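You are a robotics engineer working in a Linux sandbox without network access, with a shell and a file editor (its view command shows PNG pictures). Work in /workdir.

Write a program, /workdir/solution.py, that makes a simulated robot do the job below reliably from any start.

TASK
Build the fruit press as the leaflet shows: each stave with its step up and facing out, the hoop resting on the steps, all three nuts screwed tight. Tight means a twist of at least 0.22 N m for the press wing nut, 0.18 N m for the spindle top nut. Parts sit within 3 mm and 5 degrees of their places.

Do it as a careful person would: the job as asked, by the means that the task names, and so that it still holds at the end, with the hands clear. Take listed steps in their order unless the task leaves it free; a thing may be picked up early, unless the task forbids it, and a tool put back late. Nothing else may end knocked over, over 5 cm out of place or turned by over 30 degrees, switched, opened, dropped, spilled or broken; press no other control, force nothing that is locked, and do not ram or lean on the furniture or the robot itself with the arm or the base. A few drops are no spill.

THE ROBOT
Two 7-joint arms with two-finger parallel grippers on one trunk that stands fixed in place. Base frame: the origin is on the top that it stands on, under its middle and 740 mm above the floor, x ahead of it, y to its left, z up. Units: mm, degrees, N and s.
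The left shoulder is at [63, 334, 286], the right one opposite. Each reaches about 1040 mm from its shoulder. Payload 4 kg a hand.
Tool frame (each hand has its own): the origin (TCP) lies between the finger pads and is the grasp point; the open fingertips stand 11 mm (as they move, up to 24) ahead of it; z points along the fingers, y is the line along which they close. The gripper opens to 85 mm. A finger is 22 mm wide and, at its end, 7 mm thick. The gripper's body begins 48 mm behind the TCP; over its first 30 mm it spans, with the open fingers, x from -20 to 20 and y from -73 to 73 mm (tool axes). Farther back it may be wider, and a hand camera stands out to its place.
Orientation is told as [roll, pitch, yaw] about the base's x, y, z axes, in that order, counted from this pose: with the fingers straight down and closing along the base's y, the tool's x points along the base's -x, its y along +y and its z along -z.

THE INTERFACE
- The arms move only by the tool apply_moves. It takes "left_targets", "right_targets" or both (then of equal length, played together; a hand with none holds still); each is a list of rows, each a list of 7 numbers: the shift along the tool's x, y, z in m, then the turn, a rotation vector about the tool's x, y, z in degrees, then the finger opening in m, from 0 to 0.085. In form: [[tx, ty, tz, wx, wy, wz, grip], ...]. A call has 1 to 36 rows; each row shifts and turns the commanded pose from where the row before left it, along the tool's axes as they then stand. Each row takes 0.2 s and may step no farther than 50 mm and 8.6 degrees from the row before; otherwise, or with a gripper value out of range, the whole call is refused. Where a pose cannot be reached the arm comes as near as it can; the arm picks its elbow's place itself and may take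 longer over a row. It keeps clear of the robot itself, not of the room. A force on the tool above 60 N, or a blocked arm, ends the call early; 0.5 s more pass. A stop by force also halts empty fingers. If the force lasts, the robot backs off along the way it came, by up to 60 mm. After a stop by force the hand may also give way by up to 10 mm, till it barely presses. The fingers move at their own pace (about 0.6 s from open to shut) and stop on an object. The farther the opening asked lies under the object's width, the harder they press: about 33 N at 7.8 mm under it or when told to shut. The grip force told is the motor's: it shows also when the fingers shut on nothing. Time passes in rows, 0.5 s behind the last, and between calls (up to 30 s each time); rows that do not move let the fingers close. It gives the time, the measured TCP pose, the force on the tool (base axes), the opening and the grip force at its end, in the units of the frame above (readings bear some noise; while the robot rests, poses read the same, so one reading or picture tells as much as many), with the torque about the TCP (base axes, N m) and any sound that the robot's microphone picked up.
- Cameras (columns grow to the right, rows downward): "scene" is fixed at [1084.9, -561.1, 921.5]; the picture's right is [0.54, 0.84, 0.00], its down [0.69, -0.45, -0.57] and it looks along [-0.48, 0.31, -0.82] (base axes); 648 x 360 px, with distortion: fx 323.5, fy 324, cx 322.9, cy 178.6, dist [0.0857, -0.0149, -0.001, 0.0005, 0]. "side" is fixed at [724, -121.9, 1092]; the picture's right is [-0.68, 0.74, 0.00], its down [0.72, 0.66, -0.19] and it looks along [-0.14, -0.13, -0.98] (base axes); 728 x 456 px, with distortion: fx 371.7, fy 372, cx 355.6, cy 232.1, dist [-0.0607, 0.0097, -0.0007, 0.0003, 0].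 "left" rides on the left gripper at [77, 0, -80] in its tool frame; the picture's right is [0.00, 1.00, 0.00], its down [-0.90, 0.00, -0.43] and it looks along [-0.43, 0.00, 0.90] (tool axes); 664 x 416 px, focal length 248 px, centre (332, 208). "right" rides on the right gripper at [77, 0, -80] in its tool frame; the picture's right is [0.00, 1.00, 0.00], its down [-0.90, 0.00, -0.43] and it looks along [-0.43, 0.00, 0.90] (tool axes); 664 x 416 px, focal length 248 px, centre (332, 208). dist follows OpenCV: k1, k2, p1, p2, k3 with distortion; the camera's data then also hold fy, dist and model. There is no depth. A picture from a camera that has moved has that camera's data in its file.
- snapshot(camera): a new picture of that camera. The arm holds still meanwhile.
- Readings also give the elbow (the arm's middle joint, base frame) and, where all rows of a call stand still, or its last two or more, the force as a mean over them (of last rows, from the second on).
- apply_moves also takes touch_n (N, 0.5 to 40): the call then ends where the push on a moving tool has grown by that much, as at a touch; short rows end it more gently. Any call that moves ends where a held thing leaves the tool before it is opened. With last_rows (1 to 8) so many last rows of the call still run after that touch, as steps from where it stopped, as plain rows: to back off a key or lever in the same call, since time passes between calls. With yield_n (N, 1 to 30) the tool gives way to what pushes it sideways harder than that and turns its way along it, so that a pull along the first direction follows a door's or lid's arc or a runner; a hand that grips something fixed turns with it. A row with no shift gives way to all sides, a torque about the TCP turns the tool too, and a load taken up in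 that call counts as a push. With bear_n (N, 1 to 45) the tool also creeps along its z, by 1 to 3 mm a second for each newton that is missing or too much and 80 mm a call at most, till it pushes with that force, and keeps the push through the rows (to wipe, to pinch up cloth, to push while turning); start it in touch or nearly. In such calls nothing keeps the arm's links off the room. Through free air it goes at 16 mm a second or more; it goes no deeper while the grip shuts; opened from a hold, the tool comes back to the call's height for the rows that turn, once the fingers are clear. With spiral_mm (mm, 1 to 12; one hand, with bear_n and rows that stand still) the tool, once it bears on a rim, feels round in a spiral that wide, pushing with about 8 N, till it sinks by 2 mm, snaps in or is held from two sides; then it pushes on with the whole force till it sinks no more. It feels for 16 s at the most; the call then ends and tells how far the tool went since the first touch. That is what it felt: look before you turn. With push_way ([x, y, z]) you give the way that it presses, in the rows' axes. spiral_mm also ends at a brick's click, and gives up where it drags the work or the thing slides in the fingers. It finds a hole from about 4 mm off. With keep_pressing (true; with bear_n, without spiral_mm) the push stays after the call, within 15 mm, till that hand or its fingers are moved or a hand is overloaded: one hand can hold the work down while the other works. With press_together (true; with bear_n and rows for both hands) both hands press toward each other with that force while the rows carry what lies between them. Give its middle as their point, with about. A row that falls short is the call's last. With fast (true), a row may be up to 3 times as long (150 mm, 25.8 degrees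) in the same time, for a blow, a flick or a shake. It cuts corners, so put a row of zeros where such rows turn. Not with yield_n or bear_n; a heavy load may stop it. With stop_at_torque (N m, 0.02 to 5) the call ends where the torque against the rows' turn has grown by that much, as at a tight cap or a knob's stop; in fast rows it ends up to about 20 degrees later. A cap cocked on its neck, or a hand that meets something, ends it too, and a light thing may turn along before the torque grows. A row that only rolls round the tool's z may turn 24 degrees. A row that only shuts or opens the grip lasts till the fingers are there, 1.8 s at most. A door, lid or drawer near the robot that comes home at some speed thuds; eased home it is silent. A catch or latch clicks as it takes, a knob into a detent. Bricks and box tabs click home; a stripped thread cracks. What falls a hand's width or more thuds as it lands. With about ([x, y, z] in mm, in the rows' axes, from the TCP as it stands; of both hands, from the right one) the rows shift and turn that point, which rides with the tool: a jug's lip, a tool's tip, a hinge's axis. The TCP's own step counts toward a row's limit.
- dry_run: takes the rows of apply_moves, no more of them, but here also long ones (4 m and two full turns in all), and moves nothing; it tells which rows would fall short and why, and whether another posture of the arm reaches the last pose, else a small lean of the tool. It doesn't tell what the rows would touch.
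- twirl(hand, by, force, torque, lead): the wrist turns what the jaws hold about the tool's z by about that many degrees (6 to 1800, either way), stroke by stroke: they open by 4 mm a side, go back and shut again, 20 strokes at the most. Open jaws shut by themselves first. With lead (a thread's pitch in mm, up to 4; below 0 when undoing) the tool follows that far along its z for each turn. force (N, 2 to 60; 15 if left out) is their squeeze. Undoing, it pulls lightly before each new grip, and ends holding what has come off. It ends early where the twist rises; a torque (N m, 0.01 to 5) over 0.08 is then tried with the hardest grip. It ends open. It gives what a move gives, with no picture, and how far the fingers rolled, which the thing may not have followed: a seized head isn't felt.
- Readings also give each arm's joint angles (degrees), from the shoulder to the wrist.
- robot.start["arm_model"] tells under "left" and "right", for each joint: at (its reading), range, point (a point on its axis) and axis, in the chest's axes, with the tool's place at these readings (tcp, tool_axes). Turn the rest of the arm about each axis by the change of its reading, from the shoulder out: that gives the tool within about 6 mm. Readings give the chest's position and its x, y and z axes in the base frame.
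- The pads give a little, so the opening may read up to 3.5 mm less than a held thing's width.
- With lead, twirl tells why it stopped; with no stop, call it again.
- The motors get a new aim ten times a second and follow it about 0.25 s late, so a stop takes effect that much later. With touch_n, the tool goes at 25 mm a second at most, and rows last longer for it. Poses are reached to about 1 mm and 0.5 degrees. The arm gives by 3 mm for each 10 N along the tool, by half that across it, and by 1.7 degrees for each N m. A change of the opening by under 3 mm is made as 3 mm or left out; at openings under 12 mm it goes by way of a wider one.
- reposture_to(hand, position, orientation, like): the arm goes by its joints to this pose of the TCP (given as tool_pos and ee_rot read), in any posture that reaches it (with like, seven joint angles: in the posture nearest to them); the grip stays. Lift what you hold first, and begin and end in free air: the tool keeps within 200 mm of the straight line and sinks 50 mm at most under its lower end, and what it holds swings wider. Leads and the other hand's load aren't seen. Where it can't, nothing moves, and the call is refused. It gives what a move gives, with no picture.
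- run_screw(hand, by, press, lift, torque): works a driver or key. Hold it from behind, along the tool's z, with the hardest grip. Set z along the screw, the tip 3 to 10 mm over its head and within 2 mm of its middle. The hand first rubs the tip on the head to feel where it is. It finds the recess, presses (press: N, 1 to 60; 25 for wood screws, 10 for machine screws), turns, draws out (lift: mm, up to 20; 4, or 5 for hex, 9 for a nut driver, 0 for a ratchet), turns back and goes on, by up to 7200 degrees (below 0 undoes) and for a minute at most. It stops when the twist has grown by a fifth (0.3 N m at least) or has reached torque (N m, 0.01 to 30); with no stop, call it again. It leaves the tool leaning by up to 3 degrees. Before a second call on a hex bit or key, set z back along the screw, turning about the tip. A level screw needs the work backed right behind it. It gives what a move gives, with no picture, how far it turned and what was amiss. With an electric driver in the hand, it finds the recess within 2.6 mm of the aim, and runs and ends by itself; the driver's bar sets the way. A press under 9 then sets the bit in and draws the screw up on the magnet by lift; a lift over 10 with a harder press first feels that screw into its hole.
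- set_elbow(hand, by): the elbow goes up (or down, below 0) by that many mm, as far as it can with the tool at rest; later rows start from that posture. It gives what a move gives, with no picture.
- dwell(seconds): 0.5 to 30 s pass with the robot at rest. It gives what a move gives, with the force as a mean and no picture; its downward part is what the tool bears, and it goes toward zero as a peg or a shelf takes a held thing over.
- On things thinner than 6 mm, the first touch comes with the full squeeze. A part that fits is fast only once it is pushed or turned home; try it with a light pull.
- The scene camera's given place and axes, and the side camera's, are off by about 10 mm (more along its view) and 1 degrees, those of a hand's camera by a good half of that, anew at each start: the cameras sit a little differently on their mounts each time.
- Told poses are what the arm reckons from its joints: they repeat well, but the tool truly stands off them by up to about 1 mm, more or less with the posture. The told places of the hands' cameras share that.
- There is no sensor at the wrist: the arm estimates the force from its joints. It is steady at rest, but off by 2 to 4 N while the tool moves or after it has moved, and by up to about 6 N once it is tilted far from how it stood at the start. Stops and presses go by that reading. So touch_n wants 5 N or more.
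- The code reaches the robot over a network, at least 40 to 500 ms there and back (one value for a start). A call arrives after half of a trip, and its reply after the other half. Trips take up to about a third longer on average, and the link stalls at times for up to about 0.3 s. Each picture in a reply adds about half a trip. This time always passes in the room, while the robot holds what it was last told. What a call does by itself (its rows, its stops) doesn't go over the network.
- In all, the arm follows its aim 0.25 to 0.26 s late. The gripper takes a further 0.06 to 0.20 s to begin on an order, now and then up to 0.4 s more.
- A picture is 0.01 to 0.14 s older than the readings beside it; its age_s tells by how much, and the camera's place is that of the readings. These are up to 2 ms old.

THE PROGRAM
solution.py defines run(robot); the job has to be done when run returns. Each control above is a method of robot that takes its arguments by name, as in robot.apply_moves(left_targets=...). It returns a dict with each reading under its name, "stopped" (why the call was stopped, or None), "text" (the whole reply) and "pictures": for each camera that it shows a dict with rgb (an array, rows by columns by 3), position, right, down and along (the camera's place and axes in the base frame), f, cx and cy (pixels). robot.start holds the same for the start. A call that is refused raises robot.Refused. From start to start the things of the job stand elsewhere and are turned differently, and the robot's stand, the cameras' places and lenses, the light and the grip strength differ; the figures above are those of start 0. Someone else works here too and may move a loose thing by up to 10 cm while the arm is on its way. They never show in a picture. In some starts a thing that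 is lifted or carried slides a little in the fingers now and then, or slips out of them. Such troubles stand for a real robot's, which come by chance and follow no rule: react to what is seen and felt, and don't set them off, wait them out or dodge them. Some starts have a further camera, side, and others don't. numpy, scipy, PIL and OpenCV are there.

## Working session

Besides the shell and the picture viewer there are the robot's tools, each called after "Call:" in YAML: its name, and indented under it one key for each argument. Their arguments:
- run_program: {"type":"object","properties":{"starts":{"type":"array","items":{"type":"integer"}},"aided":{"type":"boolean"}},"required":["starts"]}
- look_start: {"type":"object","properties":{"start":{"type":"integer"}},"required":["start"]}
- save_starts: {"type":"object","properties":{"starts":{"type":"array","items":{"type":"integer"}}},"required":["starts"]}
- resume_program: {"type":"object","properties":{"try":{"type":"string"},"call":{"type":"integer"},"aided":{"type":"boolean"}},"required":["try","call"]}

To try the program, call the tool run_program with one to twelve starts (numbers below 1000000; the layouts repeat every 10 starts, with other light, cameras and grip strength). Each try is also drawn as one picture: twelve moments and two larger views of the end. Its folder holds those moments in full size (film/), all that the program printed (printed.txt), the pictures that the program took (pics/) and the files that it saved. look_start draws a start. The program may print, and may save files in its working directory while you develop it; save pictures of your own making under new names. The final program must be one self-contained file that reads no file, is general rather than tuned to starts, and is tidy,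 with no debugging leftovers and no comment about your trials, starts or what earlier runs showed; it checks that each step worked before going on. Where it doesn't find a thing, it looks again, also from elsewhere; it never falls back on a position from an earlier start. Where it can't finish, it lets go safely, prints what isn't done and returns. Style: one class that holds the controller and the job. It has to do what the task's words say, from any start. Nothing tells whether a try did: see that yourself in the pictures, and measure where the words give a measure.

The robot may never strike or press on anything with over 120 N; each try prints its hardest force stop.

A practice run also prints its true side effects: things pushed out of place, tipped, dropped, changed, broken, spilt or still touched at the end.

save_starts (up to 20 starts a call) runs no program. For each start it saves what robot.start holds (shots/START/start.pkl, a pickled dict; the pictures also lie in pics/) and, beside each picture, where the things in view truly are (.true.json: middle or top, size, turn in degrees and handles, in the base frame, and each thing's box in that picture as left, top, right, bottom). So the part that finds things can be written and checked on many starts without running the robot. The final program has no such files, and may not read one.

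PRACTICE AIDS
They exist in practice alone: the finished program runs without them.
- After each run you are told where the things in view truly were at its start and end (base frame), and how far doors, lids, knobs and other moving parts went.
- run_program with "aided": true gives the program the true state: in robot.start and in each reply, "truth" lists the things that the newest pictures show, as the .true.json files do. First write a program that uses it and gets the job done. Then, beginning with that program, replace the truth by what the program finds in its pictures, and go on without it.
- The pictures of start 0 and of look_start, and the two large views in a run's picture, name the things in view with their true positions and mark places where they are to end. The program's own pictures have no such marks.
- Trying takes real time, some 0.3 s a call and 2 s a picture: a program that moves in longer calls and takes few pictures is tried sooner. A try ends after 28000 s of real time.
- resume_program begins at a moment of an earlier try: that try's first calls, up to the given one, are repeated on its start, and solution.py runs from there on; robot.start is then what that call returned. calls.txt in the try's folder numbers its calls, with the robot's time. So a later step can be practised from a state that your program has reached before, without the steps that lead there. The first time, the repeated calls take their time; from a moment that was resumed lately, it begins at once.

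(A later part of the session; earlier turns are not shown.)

```bash
cd /workdir; cat src/a_geometry.py src/b_parts.py
```

```text
"""Builds the fruit press: ring, staves, hoop, plunger, beam, wing nuts, turning bar, top nut.

Units are mm, degrees and N. Poses are 4 x 4 matrices in the robot's base frame.
"""
from itertools import product
from types import SimpleNamespace as Record

import cv2
import numpy as np
from scipy import ndimage
from scipy.optimize import linear_sum_assignment
from scipy.spatial import ConvexHull
from scipy.spatial.transform import Rotation

X, Y, Z = np.eye(3)


# ---------------------------------------------------------------- poses

def unit(v):
    v = np.asarray(v, float)
    return v / np.maximum(np.linalg.norm(v, axis=-1, keepdims=True), 1e-12)


def shift(x=0.0, y=0.0, z=0.0):
    T = np.eye(4)
    T[:3, 3] = x, y, z
    return T


def turn(axis, angle=1.0):
    """Turn by the rotation vector axis * angle."""
    T = np.eye(4)
    T[:3, :3] = cv2.Rodrigues(np.radians(np.asarray(axis, float) * angle))[0]
    return T


def frame(origin, z, x):
    """Pose at origin with this z axis, and its x axis as near to x as can be."""
    T = shift(*origin)
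    z = unit(z)
    y = unit(np.cross(z, x))
    T[:3, :3] = np.stack([np.cross(y, z), y, z], axis=1)
    return T


def inverse(T):
    return np.linalg.inv(T)


def place(T, points):
    return np.asarray(points, float) @ T[:3, :3].T + T[:3, 3]


def place_balls(poses, balls):
    """The balls (rows of centre and radius) as they lie at each of these poses."""
    centres = balls[:, :3] @ poses[:, :3, :3].transpose(0, 2, 1) + poses[:, None, :3, 3]
    return np.dstack([centres, np.broadcast_to(balls[:, 3], centres.shape[:2])])


def about(point, T):
    """The turn T, made about a point."""
    return shift(*point) @ T @ shift(*-np.asarray(point, float))


def rotation_vector(R):
    return Rotation.from_matrix(R[:3, :3]).as_rotvec(degrees=True)


def heading(angle):
    return np.array([np.cos(np.radians(angle)), np.sin(np.radians(angle)), 0.0])


def bearing(v):
    return float(np.degrees(np.arctan2(v[1], v[0])))


def angle_between(a, b):
    return float(np.degrees(np.arccos(np.clip(unit(a) @ unit(b), -1, 1))))


def distance(a, b):
    return float(np.linalg.norm(np.asarray(a, float) - b))


def swing(a, b):
    """The rotation vector that takes direction a to b."""
    return unit(np.cross(a, b)) * angle_between(a, b)


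def lifted(T, height):
    return shift(z=height) @ T


def blend(A, B, stride=40.0, angle=8.0, long_way=False):
    """Poses after A up to B: z leans over the short way, while the pose rolls about it."""
    lean = swing(A[:3, 2], B[:3, 2])
    roll = bearing((turn(lean) @ A)[:3, :3].T @ B[:3, 0])
    if long_way:
        roll -= np.copysign(360, roll)
    count = int(max(distance(A[:3, 3], B[:3, 3]) / stride, np.hypot(np.linalg.norm(lean), roll) / angle)) + 1
    shares = np.arange(1, count + 1)[:, None] / count
    leans, rolls = (Rotation.from_rotvec(shares * v, degrees=True).as_matrix() for v in (lean, roll * Z))
    poses = np.tile(np.eye(4), (count, 1, 1))
    poses[:, :3, :3] = leans @ A[:3, :3] @ rolls
    poses[:, :3, 3] = A[:3, 3] + shares * (B[:3, 3] - A[:3, 3])
    return poses


def through(start, poses, **steps):
    """The way from start through these poses, in small steps."""
    return np.concatenate([blend(A, B, **steps) for A, B in zip([start, *poses], poses)])


def apart(A, B):
    """Distance and angle between two poses."""
    return distance(A[:3, 3], B[:3, 3]), float(np.linalg.norm(rotation_vector(inverse(A) @ B)))


def both_ways(*values):
    return sorted({*values, *(-v for v in values)})


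def spun(step, end=360):
    return [turn(Z, a) for a in range(0, end, step)]


def attitudes(step, rolls):
    """Turns that point z every way, with each of these rolls about it."""
    return [turn(Z, slew) @ turn(X, lean) @ roll for lean in range(0, 181, step) for roll in rolls
            for slew in np.linspace(0, 360, max(1, round(360 * np.sin(np.radians(lean)) / step)), endpoint=False)]


def grid(radius, step, heights=(0,)):
    ticks = np.arange(-(radius // step), radius // step + 1) * step
    return np.array([p for p in product(ticks, ticks, heights) if np.hypot(*p[:2]) <= radius], float)


def outside(outline, points):
    """How far the points lie outside the convex hull of the outline's points, seen from above."""
    sides = ConvexHull(outline[:, :2]).equations
    return (points[..., :2] @ sides[:, :2].T + sides[:, 2]).max(axis=-1)


# ---------------------------------------------------------------- shapes
#
# A shape holds what a camera can see of a thing and what a hand can bump into:
#   edges   rows of point, direction and the normals of the two faces that meet there
#   cones   rows of two axis points and two radii, whose outlines depend on the view
#   solids  convex pieces, each an array of corner points

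def shape(edges=(), cones=(), solids=()):
    return Record(edges=np.reshape(edges, (-1, 4, 3)), cones=np.reshape(cones, (-1, 8)),
                  solids=[np.asarray(s, float) for s in solids], hulls=None)


def join(*shapes):
    return shape(np.concatenate([s.edges for s in shapes]), np.concatenate([s.cones for s in shapes]),
                 [solid for s in shapes for solid in s.solids])


def moved(s, T):
    edges = s.edges @ T[:3, :3].T
    edges[:, 0] += T[:3, 3]
    cones = np.c_[place(T, s.cones[:, :3]), place(T, s.cones[:, 3:6]), s.cones[:, 6:]]
    return shape(edges, cones, [place(T, solid) for solid in s.solids])


def bulk(s):
    """The shape without anything to match in a picture."""
    return shape(solids=s.solids)


def cropped(s, centre, radius):
    """The shape with only those edges and outlines that lie near the centre."""
    edges, cones = (np.linalg.norm(points - centre, axis=1) < radius for points in (s.edges[:, 0], s.cones[:, 3:6]))
    return shape(s.edges[edges], s.cones[cones], s.solids)


def corners(s, T=np.eye(4)):
    return place(T, np.concatenate(s.solids))


def grounded(s, T, height=0.0):
    """The pose, raised or lowered till the shape's lowest point is at this height."""
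    return lifted(T, height - corners(s, T)[:, 2].min())


def line(a, b, n1, n2, step):
    a, b = np.asarray(a, float), np.asarray(b, float)
    count = max(1, round(distance(a, b) / step))
    return [(a + (b - a) * (i + 0.5) / count, unit(b - a), n1, n2) for i in range(count)]


def rectangle(width, depth, x=0.0, y=0.0):
    return np.array([(-1, -1), (1, -1), (1, 1), (-1, 1)]) * (width / 2, depth / 2) + (x, y)


def circle(radius, count=24, x=0.0, y=0.0):
    angles = np.linspace(0, 2 * np.pi, count, endpoint=False)
    return np.c_[x + radius * np.cos(angles), y + radius * np.sin(angles)]


def rim(outline, z, face=1, hole=False, step=3.0):
    """Edges round an anticlockwise outline on a face that looks up (1) or down (-1)."""
    edges = []
    for a, b in zip(outline, np.roll(outline, -1, axis=0)):
        side = unit([b[1] - a[1], a[0] - b[0], 0])
        edges += line([*a, z], [*b, z], face * Z, face * Z if hole else side, step)
    return shape(edges)


def prism(outline, z0, z1, step=3.0):
    """A convex anticlockwise outline drawn up from z0 to z1."""
    outline = np.asarray(outline, float)
    sides = np.roll(outline, -1, axis=0) - outline
    normals = unit(np.c_[sides[:, 1], -sides[:, 0], np.zeros(len(sides))])
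    edges = []
    for corner, n1, n2 in zip(outline, normals, np.roll(normals, 1, axis=0)):
        if n1 @ n2 < 0.85:
            edges += line([*corner, z0], [*corner, z1], n1, n2, step)
    body = shape(edges, solids=[[(*corner, z) for corner in outline for z in (z0, z1)]])
    return join(body, rim(outline, z1, 1, step=step), rim(outline, z0, -1, step=step))


def box(width, depth, z0, z1, x=0.0, y=0.0, step=3.0):
    return prism(rectangle(width, depth, x, y), z0, z1, step)


def rod(r0, r1, z0, z1, ends=(1, -1), step=3.0):
    """A cylinder or cone on the z axis, with rims at the named ends (1 top, -1 foot)."""
    solid = [(*p, z) for r, z in ((r0, z0), (r1, z1)) for p in circle(r, 12 if r0 < 20 else 24)]
    body = shape(cones=[0, 0, z0, 0, 0, z1, r0, r1], solids=[solid])
    rims = [rim(circle(r, max(16, int(6.3 * r / step))), z, face, step=99)
            for r, z, face in ((r1, z1, 1), (r0, z0, -1)) if face in ends]
    return join(body, *rims)


def tube(inner, outer, z0, z1, step=3.0):
    count = int(6.3 * outer / step)
    sector = [(*(r * heading(a)[:2]), z) for r in (inner + 0.4, outer) for a in (-7.5, 7.5) for z in (z0, z1)]
    body = shape(cones=[0, 0, z0, 0, 0, z1, outer, outer],
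                 solids=[place(turn(Z, a), sector) for a in range(0, 360, 15)])
    return join(body, *[rim(circle(r, count), z, face, hole=r == inner, step=99)
                        for r in (inner, outer) for z, face in ((z1, 1), (z0, -1))])


def hulls(s):
    """Face planes, bounding boxes and bounding spheres of a shape's solids."""
    if s.hulls is None:
        faces = [np.unique(ConvexHull(solid).equations.round(4), axis=0) for solid in s.solids]
        most = max(len(f) for f in faces)
        centres = np.array([solid.mean(axis=0) for solid in s.solids])
        lows, highs = (np.array([end(solid, axis=0) for solid in s.solids]) for end in (np.min, np.max))
        s.hulls = Record(
            planes=np.array([np.vstack([f] + [f[:1]] * (most - len(f))) for f in faces]), centres=centres,
            lows=lows, highs=highs, low=lows.min(axis=0), high=highs.max(axis=0),
            radii=np.array([np.linalg.norm(solid - c, axis=1).max() for solid, c in zip(s.solids, centres)]))
    return s.hulls


def hidden(s, T, eye, points):
    """Which points the shape at pose T hides from the eye."""
    h, back = hulls(s), inverse(T)
    eye, points = place(back, eye), place(back, points)
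    rays = points - eye
    along = np.clip((h.centres - eye) @ rays.T / (rays ** 2).sum(axis=1), 0, 1)
    gaps = np.linalg.norm(eye + along[..., None] * rays - h.centres[:, None], axis=2)
    solid, ray = np.nonzero(gaps < h.radii[:, None])
    planes = h.planes[solid]
    start = planes[..., :3] @ eye + planes[..., 3] + 0.3
    slope = np.einsum("nfk,nk->nf", planes[..., :3], rays[ray])
    slope[slope == 0] = 1e-9
    cut = -start / slope
    enter = np.where(slope < 0, cut, 0).max(axis=1, initial=0)
    leave = np.where(slope > 0, cut, 1).min(axis=1, initial=1)
    result = np.zeros(len(points), bool)
    result[ray[enter < leave]] = True
    return result


def gaps_to(s, T, balls, enough):
    """For each set of balls (rows of centre and radius), its distance to the shape at pose T."""
    h = hulls(s)
    result = np.full(len(balls), float(enough))
    centres = place(inverse(T), balls[..., :3])
    outside = np.maximum(h.low - centres, centres - h.high).max(axis=-1)
    which, ball = np.nonzero(outside - balls[..., 3] < enough)
    centres, radii = centres[which, ball], balls[which, ball, 3]
    for planes, low, high in zip(h.planes, h.lows, h.highs):
        rough = np.linalg.norm(np.maximum(np.maximum(low - centres, centres - high), 0), axis=1)
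        near = rough - radii < enough
        if near.any():
            depth = (centres[near] @ planes[:, :3].T + planes[:, 3]).max(axis=1)
            np.minimum.at(result, which[near], np.where(depth > 0, np.maximum(depth, rough[near]), depth) - radii[near])
    return result


def visible_edges(s, T, eye, others=(), most=1500):
    """Points and directions, in the shape's frame, of the edges and outlines that the eye sees."""
    local = place(inverse(T), eye)
    facing = (np.einsum("nfk,nk->nf", s.edges[:, 2:], unit(local - s.edges[:, 0])) > 0.03).any(axis=1)
    points, ways = [s.edges[facing, 0]], [s.edges[facing, 1]]
    for cone in s.cones:
        a, b, ra, rb = cone[:3], cone[3:6], cone[6], cone[7]
        axis, length = unit(b - a), distance(a, b)
        height = (local - a) @ axis
        out = local - a - height * axis
        cos = (ra + (rb - ra) * height / length) / max(np.linalg.norm(out), 1e-6)
        if abs(cos) < 0.97:
            count = max(2, int(length / 2.5))
            for side in (1, -1):
                radial = cos * unit(out) + side * np.sqrt(1 - cos ** 2) * np.cross(axis, unit(out))
                way = b - a + (rb - ra) * radial
                points.append(a + ra * radial + np.outer((np.arange(count) + 0.5) / count, way))
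                ways.append(np.tile(unit(way), (count, 1)))
    points, ways = np.concatenate(points), np.concatenate(ways)
    some = np.linspace(0, len(points) - 1, min(most, len(points))).astype(int)
    points, ways = points[some], ways[some]
    for other, pose in [(s, T), *others]:
        keep = ~hidden(other, pose, eye, place(T, points))
        points, ways = points[keep], ways[keep]
    return points, ways



# ---------------------------------------------------------------- the shapes of the things
#
# Each part's frame has z up as it stands in the finished press, with the origin in its foot.
# The base's x runs from post to post and its spout points along -y.

MAT_TOP, BLOCK_TOP, RAIL_TOP, PAN_FLOOR = 8.0, 18.0, 20.0, 30.0
POST_X, POST_SHOULDER, POST_TOP = 82.0, 170.0, 203.0
RING_HEIGHT, SLOT_RADIUS = 17.0, 50.0
STAVE_HEIGHT, STAVE_STEP = 102.0, 88.0
HOOP_HEIGHT, BAR_HEIGHT = 26.0, 12.0
BEAM_HEIGHT, SQUARE_FOOT, SQUARE_TOP, SPINDLE_TOP = 16.0, 60.5, 71.0, 86.5
THREAD_PITCH = 1.25

# The ring's slots in the order of filling, those away from the spout first. A stave's step looks along its -y.
SLOTS = [turn(Z, angle + 90) @ shift(y=-SLOT_RADIUS) for angle in (18, 90, 162, 54, 126, 198, 270, 342, 234, 306)]
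RACK_SLOTS = [shift(x, y, MAT_TOP) for x in range(-104, 105, 52) for y in (-35, 35)]
RACK_REST = shift(0, 107, 53.6)


def base_shape():
    def oval(a, b):
        points = circle(1, 72)
        return points * (a, b) / (np.abs(points) ** 5).sum(axis=1, keepdims=True) ** 0.2

    outer, inner, top = oval(111.5, 82), oval(106.5, 77), 37.9
    edges = join(prism(outer, 22, top, step=5), rim(inner, top, hole=True, step=5)).edges
    at_spout = (np.abs(edges[:, 0, 0]) < 12) & (edges[:, 0, 1] < 0)
    walls = [[(*p, z) for p in (*outer[[i - 3, i]], *inner[[i - 3, i]]) for z in (0, top)] for i in range(0, 72, 3)]
    floor = [(*p, z) for p in inner[::3] for z in (0, PAN_FLOOR)]
    post = join(rod(7.9, 7.9, PAN_FLOOR, 167, ends=(1,)), rod(3.9, 3.9, 167, 199, ends=()),
                rod(3.9, 2, 199, POST_TOP, ends=()))
    return join(shape(edges[~at_spout], solids=[*walls, floor]), box(20, 22, 24, top - 2, y=-92.5),
                moved(post, shift(POST_X)), moved(post, shift(-POST_X)))


def ring_shape():
    slot = rim(rectangle(24, 12), RING_HEIGHT, hole=True)
    ear = join(box(37.3, 26, 0, 10, x=76.65), rim(circle(8.9, 20, POST_X), 10, hole=True))
    return join(tube(40, 63, 0, RING_HEIGHT), ear, moved(ear, turn(Z, 180)), *[moved(slot, T) for T in SLOTS])


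def stave_shape():
    outline = [(0, STAVE_STEP), (6, STAVE_STEP), (6, 98), (3.8, STAVE_HEIGHT), (2.2, STAVE_HEIGHT), (0, 98)]
    tongue = moved(prism(outline, -12, 12, step=2), frame((0, 0, 0), X, Y))
    return join(bulk(box(21.2, 9.2, 0, 1.4)), box(24, 12, 1.4, STAVE_STEP, step=2), tongue)


def plunger_shape():
    return join(rod(39.4, 39.4, 0, 15.6), rod(12.3, 12.3, 15.6, 89, ends=()), rod(12.35, 12.35, 89, 92))


def beam_shape():
    holes = [rim(circle(4.5, 16, x), BEAM_HEIGHT, hole=True) for x in (POST_X, -POST_X)]
    spindle = join(rod(8.1, 8.1, -42.5, 0, ends=(-1,)), rod(13.2, 13.2, BEAM_HEIGHT, 24.2),
                   rod(8.1, 8.1, 24.2, 55.3, ends=()), rod(9.5, 9.5, 55.3, SQUARE_FOOT, step=2),
                   box(10, 10, SQUARE_FOOT, SQUARE_TOP, step=2), rod(3.1, 3.1, SQUARE_TOP, 82.5, ends=()),
                   rod(3.1, 1.5, 82.5, SPINDLE_TOP, ends=()))
    return join(box(195.5, 28, 0, BEAM_HEIGHT), *holes, spindle)


def bar_shape():
    arm = join(rod(3, 3, 14, 39, ends=()), rod(5.85, 5.85, 39, 62, ends=(-1,)), rod(5.85, 3.35, 62, 65, ends=(1,)))
    holes = [rim(rectangle(11.2, 11.2), z, face, hole=True, step=2) for z, face in ((BAR_HEIGHT, 1), (0, -1))]
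    return join(box(27.6, 27.6, 0, BAR_HEIGHT, step=2), *holes,
                *[moved(arm, shift(z=BAR_HEIGHT / 2) @ turn(Y, a)) for a in (90, -90)])


def bore(height):
    return join(*[rim(circle(3.8, 16), z, face, hole=True) for z, face in ((height, 1), (0, -1))])


def wing_nut_shape():
    outline = [(7.2, 3.3), (12.5, 4), (20.9, 15.3), (19.2, 20.8), (13.6, 21.7), (7.2, 11)]
    wing = moved(prism(outline, -1.85, 1.85, step=1.5), turn(X, 90))
    return join(rod(8.8, 8.8, 0, 11, step=1.5), bore(11), wing, moved(wing, turn(Z, 180)))


def top_nut_shape():
    return join(rod(13.4, 13.4, 4.4, 16.6, step=1.5), rod(8, 8, 0, 4.4, ends=(-1,), step=1.5), bore(16.6))


def rack_shape():
    """The rack's frame lies on the table amid its ten slots."""
    rails = [box(248, 22, MAT_TOP, RAIL_TOP, y=y, step=6) for y in (35, -35)]
    pegs = [moved(rod(3.2, 3.2, MAT_TOP, 17, ends=(1,)), shift(x, -110)) for x in (110, -110)]
    rests = [box(12, 41, MAT_TOP, 58, x=x, y=107, step=6) for x in (58, -58)]
    return join(box(270, 280, 0, MAT_TOP, y=-5, step=6), *rails, *pegs, *rests, box(24, 24, MAT_TOP, BLOCK_TOP, y=-110))


def leaflet_shape():
    """A board that leans back toward +y on a wedge."""
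    board = moved(box(442, 3, 0, 306, y=1.5, step=8), turn(X, -30))
    return join(board, shape(solids=[np.vstack([board.solids[0], board.solids[0] * (1, 1, 0)])]))


def stand_shape(arms):
    """The robot's camera mast and the pedestals of its arms."""
    pedestals = [moved(rod(50, 50, 0, arm.points[1, 2] + 50), shift(*arm.points[0, :2])) for arm in arms]
    return bulk(join(rod(46, 46, 0, 52), rod(32, 32, 52, 210), rod(22, 22, 210, 1100), *pedestals))
```

```bash
cd /workdir; cat src/c_vision.py
```

```text
# ---------------------------------------------------------------- pictures
#
# A view holds a picture, its camera's pose (x right, y down, z along the view),
# its lens, and a mask of the pixels that the robot's own fingers leave free.

# The share of a shape's edges that has to show: of a thing that is expected there, of one that is sought,
# and to end the search.
SEEN, FOUND, CLEAR = 0.25, 0.33, 0.45


def make_view(picture, mount=np.eye(4), table=None):
    rgb = picture["rgb"]
    told = frame(picture["position"], picture["along"], picture["right"])
    lab = cv2.cvtColor(rgb.astype(np.float32) / 255, cv2.COLOR_RGB2Lab)
    return Record(rgb=rgb, lab=cv2.GaussianBlur(lab, (0, 0), 0.6), told=told, pose=told @ mount,
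                  focal=np.array([picture["f"], picture.get("fy", picture["f"])]),
                  centre=np.array([picture["cx"], picture["cy"]]) - 0.5,
                  dist=np.asarray(picture.get("dist", np.zeros(5)), float),
                  free=np.ones(rgb.shape[:2], np.uint8), slopes={}, table=table)


def project(view, points):
    local = place(inverse(view.pose), points)
    flat = local[..., :2] / np.maximum(local[..., 2:], 1.0)
    if view.dist.any():
        r2 = np.minimum((flat ** 2).sum(axis=-1, keepdims=True), 2.0)
        flat = flat * (1 + view.dist[0] * r2 + view.dist[1] * r2 ** 2)
    return np.where(local[..., 2:] > 1, flat * view.focal + view.centre, -1e4)


def sample(image, pixels, smooth=cv2.INTER_LINEAR):
    """The image at these pixels, zero outside."""
    flat = pixels.reshape(-1, 2).astype(np.float32)
    padded = np.zeros((len(flat) // 1024 + 1, 1024, 2), np.float32)
    padded.reshape(-1, 2)[:len(flat)] = np.clip(flat, -100, 5000)
    values = cv2.remap(image, padded, None, smooth)
    return values.reshape(-1, *image.shape[2:])[:len(flat)].reshape(pixels.shape[:-1] + image.shape[2:])


def in_sight(view, pixels, border=3):
    size = np.array(view.free.shape[::-1])
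    inside = ((pixels > border) & (pixels < size - 1 - border)).all(axis=-1)
    return inside & (sample(view.free, pixels, cv2.INTER_NEAREST) > 0)


def edge_pixels(view, points, ways):
    """Pixels of edge points, and the normals of the edges there."""
    pixels = project(view, points)
    along = unit(project(view, points + 0.2 * ways) - pixels)
    return pixels, np.stack([-along[..., 1], along[..., 0]], axis=-1)


def find_edges(view, pixels, normals, reach):
    """Offset along each normal to the likeliest edge within reach pixels, and its contrast."""
    steps = np.arange(-2 * np.ceil(reach) - 3, 2 * np.ceil(reach) + 4) / 2
    along = np.stack([normals[:, 1], -normals[:, 0]], axis=1)
    scan = pixels[:, None] + steps[:, None] * normals[:, None]
    profile = sum(sample(view.lab, scan + k * along[:, None], cv2.INTER_CUBIC) for k in (-1, 0, 1)) / 3
    slope = np.linalg.norm(profile[:, 2:] - profile[:, :-2], axis=2)
    before, middle, after = slope[:, :-2], slope[:, 1:-1], slope[:, 2:]
    steps = steps[2:-2]
    peak = (middle >= before) & (middle > after) & in_sight(view, scan[:, 2:-2])
    merit = np.where(peak, np.sqrt(middle) * np.exp(-(steps / reach) ** 2), 0)
    best = np.arange(len(pixels)), merit.argmax(axis=1)
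    a, b, c = before[best], middle[best], after[best]
    offset = steps[best[1]] + 0.25 * np.clip((c - a) / np.maximum(2 * b - a - c, 1e-6), -1, 1)
    return offset, np.where(merit[best] > 0, b, 0)


def fit(s, T, views, spread, reaches=(8, 5, 3, 2, 1.5, 1.5), others=(), axes=None):
    """Move the shape from pose T till its edges lie on those in the views.

    spread is how far the pose may be off, along and about the axes of the pose `axes`
    (by default the shape's own); 0 holds that freedom fixed. The result has the pose, the
    share of its edge points that found an edge (less for a shape that others mostly hide), and their number.
    """
    spread = np.asarray(spread, float)
    axes = T if axes is None else axes
    grip = inverse(axes) @ T
    x = np.zeros(6)

    def pose(x):
        return axes @ shift(*x[:3] * spread[:3]) @ turn(x[3:] * spread[3:]) @ grip

    for reach in reaches:
        now, slopes, offsets, contrasts = pose(x), [], [], []
        nudged = [pose(x + 1e-3 * e) for e in np.eye(6)]
        for view in views:
            points, ways = visible_edges(s, now, view.pose[:3, 3], others)
            pixels, normals = edge_pixels(view, place(now, points), ways @ now[:3, :3].T)
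            seen = in_sight(view, pixels)
            points, pixels, normals = points[seen], pixels[seen], normals[seen]
            offset, contrast = find_edges(view, pixels, normals, reach)
            slopes.append(np.stack([((project(view, place(n, points)) - pixels) * normals).sum(axis=1) / 1e-3
                                    for n in nudged], axis=1))
            offsets.append(offset)
            contrasts.append(contrast)
        slope, offset, contrast = map(np.concatenate, (slopes, offsets, contrasts))
        count = len(offset)
        if count < 8:
            return Record(pose=T, share=0.0, count=count)
        trust = contrast ** 2 / (contrast ** 2 + 3.0 ** 2)
        step = np.zeros(6)
        for scale in (0.6, 0.4, 0.3, 0.3):
            weight = trust / (1 + ((offset - slope @ step) / (scale * reach)) ** 2) ** 2
            normal = slope.T * weight @ slope + np.eye(6)
            step = np.linalg.solve(normal, slope.T @ (weight * offset) - x)
        x = x + step
        hits = np.sum(trust * np.exp(-((offset - slope @ step) / 0.8) ** 2))
    unhidden = sum(in_sight(view, project(view, place(now, visible_edges(s, now, view.pose[:3, 3])[0]))).sum()
                   for view in views if others)
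    return Record(pose=pose(x), share=float(hits / max(count, 0.45 * unhidden, 40)), count=count)


def slope_map(view, blur):
    """Per pixel, the products of the colour slopes, scaled so that a clear edge counts 1."""
    if blur not in view.slopes:
        gx, gy = (cv2.Sobel(view.lab, cv2.CV_32F, *d, scale=0.125) for d in ((1, 0), (0, 1)))
        xx, xy, yy = ((a * b).sum(axis=2) for a, b in ((gx, gx), (gx, gy), (gy, gy)))
        products = np.dstack([xx - yy, 2 * xy]) * (view.free / (xx + yy + 3.0 ** 2))[..., None]
        view.slopes[blur] = cv2.GaussianBlur(products.astype(np.float32), (0, 0), blur) * np.float32(1 + 0.6 * blur)
    return view.slopes[blur]


def in_the_way(others, views, centre, radius):
    """Those of the shapes and poses that may hide a ball from these views."""
    sight = np.concatenate([np.linspace((*centre, radius), (*view.pose[:3, 3], 0), 30) for view in views])
    return [(s, T) for s, T in others if gaps_to(s, T, sight[None], 8)[0] < 8]


def sweep(s, poses, shifts, views, blur, others=()):
    """Score each pose at each shift by how well the shape's edges run along those in the views."""
    scores = np.zeros((len(poses), len(shifts)))
    for i, T in enumerate(poses):
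        total = 1e-6
        for view in views:
            points, ways = visible_edges(s, T, view.pose[:3, 3], others, most=130)
            points = place(T, points)
            _, n = edge_pixels(view, points, ways @ T[:3, :3].T)
            pixels = project(view, points + shifts[:, None])
            doubled = np.c_[n[:, 0] ** 2 - n[:, 1] ** 2, 2 * n[:, 0] * n[:, 1]]
            scores[i] += (sample(slope_map(view, blur), pixels) * doubled).sum(axis=(1, 2))
            total = total + in_sight(view, pixels).sum(axis=1) + 20
        scores[i] /= total
    return scores


def likeliest(fits):
    return max(fits, key=lambda result: result.share)


def search(s, poses, shifts, views, blur, spread, others=(), keep=6, axes=np.eye(4)):
    """The best fit from among the best of these poses and shifts."""
    middle, size = (hulls(s).low + hulls(s).high) / 2, distance(hulls(s).low, hulls(s).high) / 2
    others = in_the_way(others, views, place(poses[0], middle), size + np.abs(shifts).max())
    scores = sweep(s, poses, shifts, views, blur, others)
    results = []
    for i in np.argsort(-scores.max(axis=1))[:keep]:
        T = shift(*shifts[scores[i].argmax()]) @ poses[i]
        pivot = frame(place(T, middle), axes[:3, 2], axes[:3, 0])
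        results.append(fit(s, T, views, spread, (2.5 * blur, 1.7 * blur, 3, 2, 1.5), others, pivot))
    return likeliest(results)


# A colour is told by the limits of log(red / green), log(green / blue) and log(brightness),
# each less that of the table top in the same camera.
COLOURS = {
    "red": ((0.3, 3), (-0.5, 0.25), (-3, 1)),
    "oak": ((0.07, 0.45), (0.16, 0.55), (-1.7, 0.3)),
    "brass": ((-0.3, 0.45), (0.52, 4), (-2, 1)),
    "blue": ((-0.5, -0.1), (-0.45, -0.1), (-1.2, 0.3)),
    "iron": ((-0.24, 0), (-0.28, -0.03), (-2.5, -0.45)),
    "black": ((-0.6, 0.05), (-0.6, 0.05), (-5, -0.75)),
    "white": ((-0.25, -0.06), (-0.25, -0.06), (-0.3, 1))}


def shades(rgb):
    return np.log(rgb + np.float32(4)) @ np.array([(1, 0, 1 / 3), (-1, 1, 1 / 3), (0, -1, 1 / 3)], np.float32)


def table_shade(views):
    """The shade of the table top, which is most of what is bright in front of the robot."""
    pixels = [project(view, grid(330, 15) + 330 * X) for view in views]
    seen = np.concatenate([shades(sample(view.rgb, p))[in_sight(view, p)] for view, p in zip(views, pixels)])
    return np.median(seen[seen[:, 2] > np.median(seen[:, 2]) - 0.15], axis=0)


def colour_map(view, colour):
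    """For each pixel, from 0 to 1, whether it has this colour."""
    low, high = np.array(COLOURS[colour], np.float32).T
    shade = shades(cv2.GaussianBlur(view.rgb, (0, 0), 0.7)) - view.table
    return np.clip(np.minimum(shade - low, high - shade).min(axis=2) / 0.06 + 0.5, 0, 1)


def altered(view, **changes):
    return Record(**{**vars(view), "slopes": {}, **changes})


def favouring(view, colour):
    """The view, with the edges that touch this colour counting most in a sweep."""
    near = cv2.dilate(cv2.blur(colour_map(view, colour), (3, 3)), np.ones((7, 7)))
    return altered(view, free=view.free * (0.25 + 0.75 * near))


def uncovered(view, solids):
    """The view's free pixels, less those that these solids cover."""
    free = view.free.copy()
    for solid in solids:
        pixels = project(view, solid)
        pixels = pixels[pixels[:, 0] > -1e4]
        if len(pixels) > 2:
            cv2.fillConvexPoly(free, cv2.convexHull(np.int32(np.round(pixels))), 0)
    return cv2.erode(free, np.ones((3, 3)))


def sightings(thing, views, area, heights, known):
    """Points in the area where the views agree on the thing's colour, which no known thing accounts for."""
    step = max(thing.girth / 5, np.ptp(area[:, :2], axis=0).max() / 260)
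    plane = np.dstack(np.meshgrid(*[np.arange(v.min(), v.max(), step) for v in area.T[:2]], 0))
    width = 2 * round(thing.girth / step) + 1
    disc = cv2.GaussianBlur(np.pad(cv2.getStructuringElement(cv2.MORPH_ELLIPSE, (width, width)), 2) * 1.0, (0, 0), 1)
    colours = [colour_map(view, thing.colour) for view in views]
    solids = [(place(t.pose, solid), t.colour == thing.colour) for t in known for solid in t.shape.solids]
    layers = []
    for z in heights:
        covers = [solid if alike else np.maximum(solid, (-1e4, -1e4, z)) for solid, alike in solids
                  if alike or solid[:, 2].max() > z + 3]
        sums = np.zeros((*plane.shape[:2], 3))
        for view, colour in zip(views, colours):
            free = uncovered(view, covers)
            seen = sample(np.dstack([colour * free, free]), project(view, plane + z * Z))
            seen = cv2.filter2D(seen, -1, disc / disc.sum(), borderType=cv2.BORDER_CONSTANT)
            sums += np.dstack([seen, np.sqrt(np.maximum(seen[..., 0] * seen[..., 1], 0))])
        agreed = (sums[..., 2] / (sums[..., 1] + 0.3)) ** 2
        around = cv2.blur(agreed, (3 * width, 3 * width), borderType=cv2.BORDER_REPLICATE)
        layers.append(agreed - around if thing.tumbles else agreed)
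    merit, best = np.max(layers, axis=0) * (outside(area, plane) < 0), np.argmax(layers, axis=0)
    peaks = np.argwhere((merit == ndimage.maximum_filter(merit, width)) & (merit > max(0.02, 0.12 * merit.max())))
    return [plane[i, j] + heights[best[i, j]] * Z for i, j in sorted(peaks, key=lambda peak: -merit[tuple(peak)])]


def match(thing, s, point, turns, views, others):
    """The best fit of the thing's shape s, in one of these turns, with the middle of its colour near the point."""
    views = [view for view in views if in_sight(view, project(view, point + grid(thing.girth, thing.girth))).any()]
    poses = [shift(*point) @ R @ shift(*-thing.middle) for R in turns]
    if not views:
        return Record(pose=poses[0], share=0.0, count=0)
    pixel = np.median([distance(view.pose[:3, 3], point) / view.focal[0] for view in views])
    doubt = 0.4 * thing.girth + 4 * pixel + 3
    blur = int(np.clip(round(max(doubt / 7, thing.radius / 20) / pixel), 2, 4))
    step = 1.6 * blur * pixel
    if thing.tumbles:
        shifts, spread = grid(doubt, step, both_ways(0, max(1.5 * step, 0.3 * thing.girth))), (4, 4, 4, 8, 8, 8)
    else:
        poses, shifts, spread = [lifted(T, -T[2, 3]) for T in poses], grid(thing.girth, step), (9, 9, 0, 0, 0, 4)
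    best = search(s, poses, shifts, [favouring(view, thing.colour) for view in views], blur, spread, others)
    rivals = [fit(s, best.pose @ T, views, spread, (3, 2, 1.5), others, shift(*point)) for T in thing.lookalikes]
    best = likeliest([best, *rivals])
    if thing.tumbles:
        core = np.array([[(*place(best.pose, solid.mean(axis=0)), 0) for solid in s.solids]])
        depth = -min([core[0, :, 2].min(), *(gaps_to(other, T, core, 1)[0] for other, T in others)])
        best.share *= np.clip(1 - depth / 12, 0.4, 1)
    return best
```

```bash
cd /workdir; cat src/d_arm.py src/d_grips.py
```

```text
# ---------------------------------------------------------------- arms and hands

HANDS = ("right", "left")
OTHER = dict(zip(HANDS, HANDS[::-1]))
DOWN = np.diag([-1.0, 1.0, -1.0, 1.0])
CAMERA = frame([77, 0, -80], [-0.43, 0, 0.90], Y)
WIDE = 85.0
NEAREST, FARTHEST = 258.0, 722.0
UNSEEN_HEIGHT = 290.0


def make_arm(start, hand):
    """The arm's joint points, joint axes and tool pose with all joints at zero."""
    model = start["arm_model"][hand]
    chest = frame(start["chest position"], start["chest axes"][2], start["chest axes"][0])
    arm = Record(points=place(chest, model["point"]), axes=unit(model["axis"]) @ chest[:3, :3].T,
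                 tool=chest @ frame(model["tcp"], model["tool_axes"][2], model["tool_axes"][0]))
    tools, points, axes = arm_chain(arm, -np.array([model["at"]]))
    return Record(points=points[0], axes=axes[0], tool=tools[0], limits=np.array(model["range"]),
                  wrist=place(inverse(tools[0]), points[0, 5]))


def arm_chain(arm, postures):
    """Tool poses, joint points and joint axes for rows of joint angles."""
    angles = np.radians(postures)[..., None, None]
    cross = np.cross(np.eye(3), arm.axes[:, None])
    links = np.tile(np.eye(4), (len(postures), 7, 1, 1))
    links[..., :3, :3] += np.sin(angles) * cross + (1 - np.cos(angles)) * (cross @ cross)
    links[..., :3, 3] = arm.points - np.einsum("njab,jb->nja", links[..., :3, :3], arm.points)
    for j in range(1, 7):
        links[:, j] = links[:, j - 1] @ links[:, j]
    points, axes = (np.einsum("njab,jb->nja", links[..., :3, :3], v) for v in (arm.points, arm.axes))
    return links[:, 6] @ arm.tool, points + links[..., :3, 3], axes


def follow(arm, postures, goals, rounds=2):
    """Postures that reach the goals with the least joint motion, as the robot chooses them."""
    for _ in range(rounds):
        tools, points, axes = arm_chain(arm, postures)
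        left = goals[:, :3, :3] @ tools[:, :3, :3].transpose(0, 2, 1)
        error = np.c_[(goals - tools)[:, :3, 3] / 1000, (left - left.transpose(0, 2, 1))[:, [2, 0, 1], [1, 2, 0]] / 2]
        slopes = np.dstack([np.cross(axes, tools[:, None, :3, 3] - points) / 1000, axes])
        normal = slopes.transpose(0, 2, 1) @ slopes + 1e-5 * np.eye(6)
        postures = postures + np.degrees(slopes @ np.linalg.solve(normal, error[..., None]))[..., 0]
    return postures


def track(arm, posture, way):
    postures = []
    for goal in way:
        posture = follow(arm, posture[None], goal[None])[0]
        postures.append(posture)
    return np.array(postures)


def stretch(arm, tools):
    """From the shoulder to the wrist, for each tool pose."""
    return tools[:, :3, :3] @ arm.wrist + tools[:, :3, 3] - arm.points[1]


def elbow_up(arm, tools):
    """The postures that reach these tool poses with the elbow at its highest."""
    def zyz(R):
        return np.degrees(np.c_[np.arctan2(R[:, 1, 2], R[:, 0, 2]), np.arccos(np.clip(R[:, 2, 2], -1, 1)),
                                np.arctan2(R[:, 2, 1], -R[:, 2, 0])])

    upper, fore = distance(arm.points[3], arm.points[1]), distance(arm.points[5], arm.points[3])
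    out = stretch(arm, tools)
    span = np.clip(np.linalg.norm(out, axis=1), upper - fore + 1, upper + fore - 1)
    lift = np.degrees(np.arccos((upper ** 2 + span ** 2 - fore ** 2) / (2 * upper * span)))
    bend = np.degrees(np.arccos((span ** 2 - upper ** 2 - fore ** 2) / (2 * upper * fore)))
    lean = np.degrees(np.arctan2(np.hypot(out[:, 0], out[:, 1]), out[:, 2])) - lift
    slew = np.degrees(np.arctan2(out[:, 1], out[:, 0]))
    forearm = Rotation.from_euler("ZY", np.c_[slew, lean + bend], degrees=True).as_matrix()
    wrist = zyz(forearm.transpose(0, 2, 1) @ tools[:, :3, :3] @ arm.tool[:3, :3].T)
    senses = np.sign(arm.axes.sum(axis=1))
    return follow(arm, np.c_[slew, lean, 0 * slew, bend, wrist] * senses, tools)


def leeway(arm, postures):
    """Degrees that each posture keeps from the joints' ends, from reaching backward and from singular postures."""
    ends = np.minimum(postures - arm.limits[:, 0], arm.limits[:, 1] - postures) * (1, 1, 1, 2, 1, 1.5, 1)
    slew, lean, swivel, elbow, _, wrist, _ = postures.T
    return np.min([ends.min(axis=1), 120 - np.abs(slew), 105 - np.abs(swivel), elbow - 10, wrist - 12,
                   np.hypot(lean, np.abs(swivel) - 90) - 15], axis=0)


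def within_reach(arm, tools, nearest, farthest):
    """The poses, slid level toward or away from the shoulder till the arm reaches them."""
    out = stretch(arm, tools)
    flat = np.hypot(out[:, 0], out[:, 1])
    least, most = (np.sqrt(np.maximum(r ** 2 - out[:, 2] ** 2, 170 ** 2)) for r in (nearest, farthest))
    tools = tools.copy()
    tools[:, :2, 3] += out[:, :2] * (np.clip(flat, least, most) / flat - 1)[:, None]
    return tools


def arm_balls(arm, postures):
    """Balls along the upper arm and the forearm, for each posture."""
    points = arm_chain(arm, postures)[1]
    shares = np.linspace(0.2, 1, 9)[:, None]
    centres = np.hstack([points[:, [a]] + shares * (points[:, [b]] - points[:, [a]]) for a, b in ((1, 3), (3, 5))])
    return np.dstack([centres, np.full(centres.shape[:2], 52.0)])


def fingertip(gap):
    """How far the fingertips stand ahead of the TCP; they swing forward as they shut."""
    return np.sqrt(57.5 ** 2 - (gap / 2 - 5.7) ** 2) - 33


def hand_balls(gap):
    """Balls that fill the gripper, its camera and the wrist, in the tool's frame."""
    def fill(radius, xs, a, b, count):
        return [(x, y, z, radius) for x in xs for y, z in np.linspace(a, b, count)]

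    y, tip = gap / 2, fingertip(gap)
    finger = np.array(
        fill(0.5, (-10.5, 0, 10.5), (y + 0.5, tip - 0.5), (y + 6, tip - 0.5), 2)
        + fill(3.25, (-7.75, 0, 7.75), (y + 3.25, tip - 3.25), (y + 3.25, tip - 35), 7)
        + fill(3.5, (-7.5, 0, 7.5), (y + 7, tip - 9), (y + 10, tip - 35), 5)
        + fill(7, (-7, 7), (y + 12, tip - 40), (y + 25, tip - 51), 3)
        + fill(7, (-5, 5), (y + 25, tip - 51), (55 + gap / 12, -63 - gap / 3.5), 5)
        + fill(6.5, (-13, 0, 13), (y + 7.6, tip - 44.5), (13, -77), 6)
        + fill(10, (-10, 10), (8, -68), (45, -72), 4)
        + fill(22, (-9, 9), (0, -100), (20, -100), 2))
    body = (fill(43, (0,), (0, -128), (0, -310), 7) + fill(43, (45,), (0, -148), (0, -165), 2)
            + fill(26, (50, 83), (0, -104), (0, -104), 1) + fill(20, (-37,), (0, -98), (0, -118), 2))
    return np.vstack([finger, finger * (1, -1, 1, 1), body])


def outline_balls(s, spacing=7.0):
    """Small balls over a shape's corners, edges and rods."""
    rods = [np.linspace(cone[[0, 1, 2, 6]], cone[[3, 4, 5, 7]], 8)[1:-1] for cone in s.cones if cone[6] < 14]
    points = np.vstack([corners(s), s.edges[:, 0]])
    points = points[np.unique(np.round(points / spacing), axis=0, return_index=True)[1]]
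    return np.vstack([np.c_[points, np.full(len(points), 1.0)], *rods])


def mask_fingers(view, gap):
    """Mark the pixels of a hand camera's view that its own gripper covers."""
    balls = hand_balls(gap)
    centres = place(view.told @ inverse(CAMERA), balls[:, :3])
    depths = place(inverse(view.pose), centres)[:, 2]
    for pixel, depth, ball in zip(project(view, centres), depths, balls):
        if ball[3] < 15 and depth > 15:
            cv2.circle(view.free, np.int32(np.round(pixel)), int(view.focal[0] * (ball[3] + 1.8) / depth + 1), 0, -1)


def pad_shape():
    """The edges of the wide open finger pads that the hand's own camera sees, in the tool's frame."""
    inner, near, far, tip, root = 43.05, 10.7, -11.3, 12.1, -25.5
    side = [(near, inner + y, z) for y, z in ((1.5, tip - 3.1), (6.75, tip - 3.1), (6.75, root), (1.5, root))]
    lines = [*zip(side, side[1:] + side[:1]), ((8, inner, tip), (-8.5, inner, tip)),
             ((far, inner, tip - 6), (far, inner, root + 1)), ((far, inner, root), (far, inner + 4, root))]
    edges = np.concatenate([line(a, b, X, X, 1.0)[1:-1] for a, b in lines])
    return shape(np.concatenate([edges, edges * (1, -1, 1)]), solids=box(1, 1, root - 2, root - 1).solids)


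def find_mount(view):
    """How a hand camera sits off its told place, judged by where it sees the open fingers."""
    view, pads = altered(view, pose=CAMERA, free=np.ones_like(view.free)), pad_shape()
    depths = [shift(*depth * CAMERA[:3, 2]) for depth in range(-39, 40, 3)]
    shifts = grid(20, 1.5) @ CAMERA[:3, :3].T
    depth, across = divmod(sweep(pads, depths, shifts, [view], 2).argmax(), len(shifts))
    pose = shift(*shifts[across]) @ depths[depth]
    for reaches in ((5, 3, 2, 1.5), (1.5, 1.2)):
        pose = fit(pads, pose, [view], (3, 3, 3, 1, 1, 1), reaches).pose
    return inverse(CAMERA) @ inverse(pose) @ CAMERA


def middle_pose(poses):
    return shift(*np.median([T[:3, 3] for T in poses], axis=0)) @ turn(np.median([*map(rotation_vector, poses)], axis=0))


def trim_mount(mount, views, scene):
    """The mount, turned about the finger pads till the views agree with the scene's shape."""
    pads, errors, weights = shift(z=-7), [], []
    for view in views:
        axes = view.told @ inverse(CAMERA) @ pads
        result = fit(scene, np.eye(4), [view], (0, 0, 0, 0.3, 0.3, 0.3), (3, 2, 1.5), axes=axes)
        errors.append(rotation_vector(inverse(axes) @ result.pose @ axes))
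        weights.append(result.share * result.count + 1e-6)
    error = about(pads[:3, 3], turn(np.average(errors, axis=0, weights=weights)))
    return inverse(CAMERA) @ inverse(error) @ CAMERA @ mount


def overview_poses(arm, slew):
    """Tool poses from which the hand's camera sees the table from high above, the inmost two first."""
    side, poses = -np.sign(arm.points[1, 1]), []
    for azimuth, radius, roll, slant in ((55, 480, -70, 0), (55, 470, 80, 0), (25, 560, 0, 20), (-5, 430, 80, 0),
                                         (20, 400, 0, -15), (-5, 450, -70, 0)):
        out = heading(side * (azimuth + slew))
        eye = arm.points[1] * (1, 1, 0) + radius * out + 490 * Z
        poses.append(frame(eye, np.tan(np.radians(slant)) * out - Z, heading(bearing(out) + side * roll - 90)))
    return within_reach(arm, np.array(poses) @ inverse(CAMERA), 300, 700)


def rest_pose(arm):
    azimuth = 35 * np.sign(arm.points[1, 1])
    return shift(*arm.points[1, :2], 400) @ turn(Z, azimuth) @ shift(400) @ turn(Z, 180) @ DOWN


def rest_posture(arm):
    return elbow_up(arm, rest_pose(arm)[None])


def stroke(tool):
    """From this tool pose half a turn to the right, and back to the middle of it."""
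    return [tool @ turn(Z, angle) for angle in (90, 180, 90)]


# ---------------------------------------------------------------- the things, and how to know, hold and fit them

LIFT = 30.0


def make_thing(name, s, colour=None, middle=(0, 0, 0), girth=0, rests=(), tumbles=(), lookalikes=()):
    """A thing on the table.

    Its colour shows within `girth` of the point `middle`. It mostly lies in one of the turns
    `rests`, and after a fall in any of `tumbles`; `lookalikes` are turns that change its looks but little.
    While it has a carrier, it rides along at the pose `berth` in the carrier's frame.
    """
    return Record(name=name, shape=s, colour=colour, middle=np.array(middle, float), girth=girth, rests=rests,
                  tumbles=tumbles, lookalikes=[about(middle, R) for R in lookalikes], pose=None, carrier=None,
                  berth=None, radius=np.linalg.norm(corners(s)[:, :2], axis=1).max())


def make_part(thing, grips, twins, stands, seat, first_touch, lift, cradles=(), torque=0.0, rack=None, berth=None):
    """A thing that goes into the press, at the pose `seat` in the base's frame.

    It is brought `lift` above its seat and meets the press `first_touch` above it; a nut is tightened
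    to `torque`. Its twins are the turns that leave it as it was, its stands the ways to set it down on
    the table, its cradles the places on the rack where it lies without rolling. Leads are poses
    where it may lie, and it is `sure` while its pose needs no closer look.
    """
    vars(thing).update(grips=grips, twins=np.array([about(thing.middle, R) for R in twins]), cradles=cradles,
                       stands=[grounded(thing.shape, T) for T in stands], seat=seat, first_touch=first_touch,
                       lift=lift, torque=torque, tight=not torque, carrier=rack, berth=berth, leads=[], sure=bool(rack))
    return thing


def pinches(centre, closing, approach, width, tilts, bites, slides=(0,), spare=7.0, steepest=180, cost=0.0):
    """Grips across `closing`, tilted about it, whose fingertips pass the centre by each bite.

    A grip holds the tool's pose in the part's frame. Deep grips amid the pads cost least.
    Those tilted by no more than `steepest` are final: they will do for fitting the part.
    """
    grips = []
    for tilt, bite, slide, side in product(tilts, bites, slides, (1, -1)):
        z = turn(closing, tilt)[:3, :3] @ approach
        x = np.cross(side * closing, z)
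        grips.append(Record(pose=frame(np.add(centre, (bite - fingertip(width)) * z + slide * x), z, x), width=width,
                            opening=min(width + 2 * spare, WIDE),
                            cost=cost + (max(bites) - bite) / (np.ptp(bites) + 2) * 2 + abs(slide) * 0.15,
                            final=abs(tilt) <= steepest and (steepest > 0 or slide == 0)))
    return grips


def combined(first, then):
    return [B @ A for A, B in product(first, then)]


def leans(axis, *angles):
    return [turn(axis, angle) for angle in angles]


def make_fixtures():
    return [make_thing("base", base_shape(), "red", (0, 0, 30), 90, spun(10), lookalikes=leans(Z, 180)),
            make_thing("rack", rack_shape(), "blue", (0, -5, MAT_TOP), 135, spun(8)),
            make_thing("mat", box(270, 280, 0, MAT_TOP, step=6), "blue", (0, 0, MAT_TOP), 135, spun(5, 180)),
            make_thing("leaflet", leaflet_shape(), "white", (0, 76, 132), 150, spun(6))]


def make_ring():
    thing = make_thing("ring", ring_shape(), "iron", (0, 0, 12), 62, spun(9, 180), attitudes(20, spun(20, 180)),
                       spun(36, 180)[1:])
    grips = [grip for a in range(36, 145, 9) for grip in pinches(
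        51.5 * heading(a) + 11 * Z, heading(a), -Z, 22, both_ways(0, 10, 18, 26, 34), (8, 6, 4, 2), spare=9)]
    return make_part(thing, grips, spun(180), spun(30, 180), shift(z=PAN_FLOOR), POST_TOP - PAN_FLOOR, 190)


def make_stave(rack, berth):
    lying = combined(combined(spun(90, 180), leans(X, 90)), spun(10, 180))
    thing = make_thing("stave", stave_shape(), "oak", (0, 0, 51), 22, spun(15, 180) + lying,
                       attitudes(15, spun(45, 180)), [turn(axis, 180) for axis in (X, Y, Z)])
    grips = pinches((0, 0, 80), Y, -Z, 12, both_ways(0, 8, 16, 24, 32), (22, 14, 7), both_ways(0, 4), spare=6)
    for closing, width in ((X, 24), (Y, 12)):
        grips += pinches((0, 0, 66), closing, -Z, width, both_ways(45, 60), (5, 2), both_ways(0, 7), 6, -1, 2)
    return make_part(thing, grips, spun(360), spun(30), None, RING_HEIGHT, 110, rack=rack, berth=berth)


def make_hoop():
    thing = make_thing("hoop", tube(52, 55.8, 0, HOOP_HEIGHT), "red", (0, 0, HOOP_HEIGHT / 2), 60, spun(360),
                       attitudes(15, spun(360)))
    grips = pinches((53.5, 0, 22), X, -Z, 4, both_ways(0, 10, 20, 30, 40), (16, 10, 6, 3), steepest=20)
    return make_part(thing, grips, combined(spun(20), leans(X, 0, 180)), spun(360), shift(z=PAN_FLOOR + STAVE_STEP),
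                     STAVE_HEIGHT - STAVE_STEP, 95)


def make_plunger():
    thing = make_thing("plunger", plunger_shape(), "oak", (0, 0, 15), 39, spun(360), attitudes(12, spun(360)))
    grips = (pinches((0, 0, 82), Y, -Z, 26, both_ways(0, 15, 30, 40, 50, 60), (14, 9), spare=6, steepest=15)
             + pinches((0, 0, 50), Y, -Z, 26, both_ways(45, 60, 75), (12, 7), steepest=-1, cost=2))
    return make_part(thing, grips, spun(20), spun(360), shift(z=PAN_FLOOR), STAVE_STEP + HOOP_HEIGHT, 185)


def make_beam(rack):
    thing = make_thing("beam", beam_shape(), "oak", (0, 0, 8), 40, combined(leans(X, 0, 90, -90), spun(6, 180)),
                       attitudes(20, spun(15, 180)))
    grips = [grip for closing in (X, Y)
             for grip in pinches((0, 0, 66), closing, -Z, 10, both_ways(0, 10, 20, 30), (4.5,), spare=10)]
    grips += pinches((0, 0, 42), X, -Z, 16.2, both_ways(45, 60, 75), (9, 5), steepest=-1, cost=2)
    return make_part(thing, grips, spun(180), [], shift(z=POST_SHOULDER), 36, 55, [RACK_REST], 0, rack, RACK_REST)


def make_wing_nut(x):
    thing = make_thing("wing nut", wing_nut_shape(), "brass", (0, 0, 10), 16,
                       combined(leans(X, 90), spun(20)) + spun(20, 180), attitudes(20, spun(20, 180)))
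    wing_tips = pinches((0, 0, 15.5), X, -Z, 42, range(-170, 181, 10), (9, 6, 4, 2.5), both_ways(0, 4, 7.5), steepest=0)
    hub_faces = pinches((0, 0, 5.5), Z, -Y, 11, range(-50, 51, 10), (-2, -3.6, -5), both_ways(0, 4, 7), 5, -1, 3)
    hub_sides = pinches((0, 0, 5.5), Y, -Z, 17.6, range(-150, 181, 30), (4, 1), spare=6, steepest=-1, cost=3)
    cradles = [shift(*slot[:2, 3], RAIL_TOP + 6.3) @ lean @ turn(Z, 90) @ shift(z=-5.5)
               for slot in RACK_SLOTS for lean in leans(Y, 90, -90)]
    return make_part(thing, wing_tips + hub_faces + hub_sides, spun(180),
                     combined(leans(X, *both_ways(0, 18, 90)), spun(30, 180)), shift(x, 0, POST_SHOULDER + BEAM_HEIGHT),
                     POST_TOP - POST_SHOULDER - BEAM_HEIGHT, 45, cradles, 0.35)


def make_bar():
    thing = make_thing("bar", bar_shape(), "red", (0, 0, BAR_HEIGHT / 2), 15,
                       combined(combined(leans(X, 0, 90), leans(Y, 0, 14, -14)), spun(10, 180)),
                       combined(combined(leans(X, 0, 45, 90, 135), leans(Y, 0, 12, 24, 36, 48)), spun(10)))
    grips = (pinches((0, 0, 6), Y, -Z, 27.6, both_ways(0, 15, 30), (4, 2))
             + pinches((0, 9, 6), X, -Z, 27.6, (-30, -45, -60), (4, 2, 0), both_ways(0, 4, 7), 6, -1, 2))
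    return make_part(thing, grips, combined(spun(180), leans(X, 0, 180)), spun(30, 180),
                     shift(z=POST_SHOULDER + SQUARE_FOOT), SPINDLE_TOP - SQUARE_FOOT, 45)


def make_top_nut():
    lying = combined(leans(X, 90), spun(20))
    thing = make_thing("top nut", top_nut_shape(), "black", (0, 0, 10.5), 13, spun(360) + lying,
                       attitudes(20, spun(360)), leans(X, 180))
    grips = pinches((0, 0, 10.5), Y, -Z, 27, range(-165, 181, 15), (5.5, 3, 0.5), both_ways(0, 3, 7), steepest=0)
    return make_part(thing, grips, spun(30), spun(360) + combined(leans(X, 15, 90), spun(60)),
                     shift(z=POST_SHOULDER + SQUARE_FOOT + BAR_HEIGHT),
                     SPINDLE_TOP - SQUARE_FOOT - BAR_HEIGHT, 45, torque=0.3)


def is_round(part):
    return len(part.twins) > 10


def turning_grip(nut):
    return min((grip for grip in nut.grips if grip.final), key=lambda grip: grip.pose[2, 3])


def middle_of(thing, pose=None):
    return place(thing.pose if pose is None else pose, thing.middle)


def settled(part, pose):
    """The pose, made level and set on the surface beneath where it very nearly is so."""
    if is_round(part) and abs(pose[2, 2]) < 0.9:
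        pose = frame(pose[:3, 3], pose[:3, 2], np.cross(Z, pose[:3, 2]))
    axis = max((*pose[:3, :3].T, *-pose[:3, :3].T), key=lambda axis: axis[2])
    if angle_between(axis, Z) < 2.5:
        pose = about(middle_of(part, pose), turn(swing(axis, Z))) @ pose
    foot = corners(part.shape, pose)[:, 2].min()
    surface = min((0, MAT_TOP, BLOCK_TOP, RAIL_TOP, PAN_FLOOR), key=lambda z: abs(z - foot))
    return lifted(pose, surface - foot) if foot < 0 or abs(surface - foot) < 2.5 else pose
```

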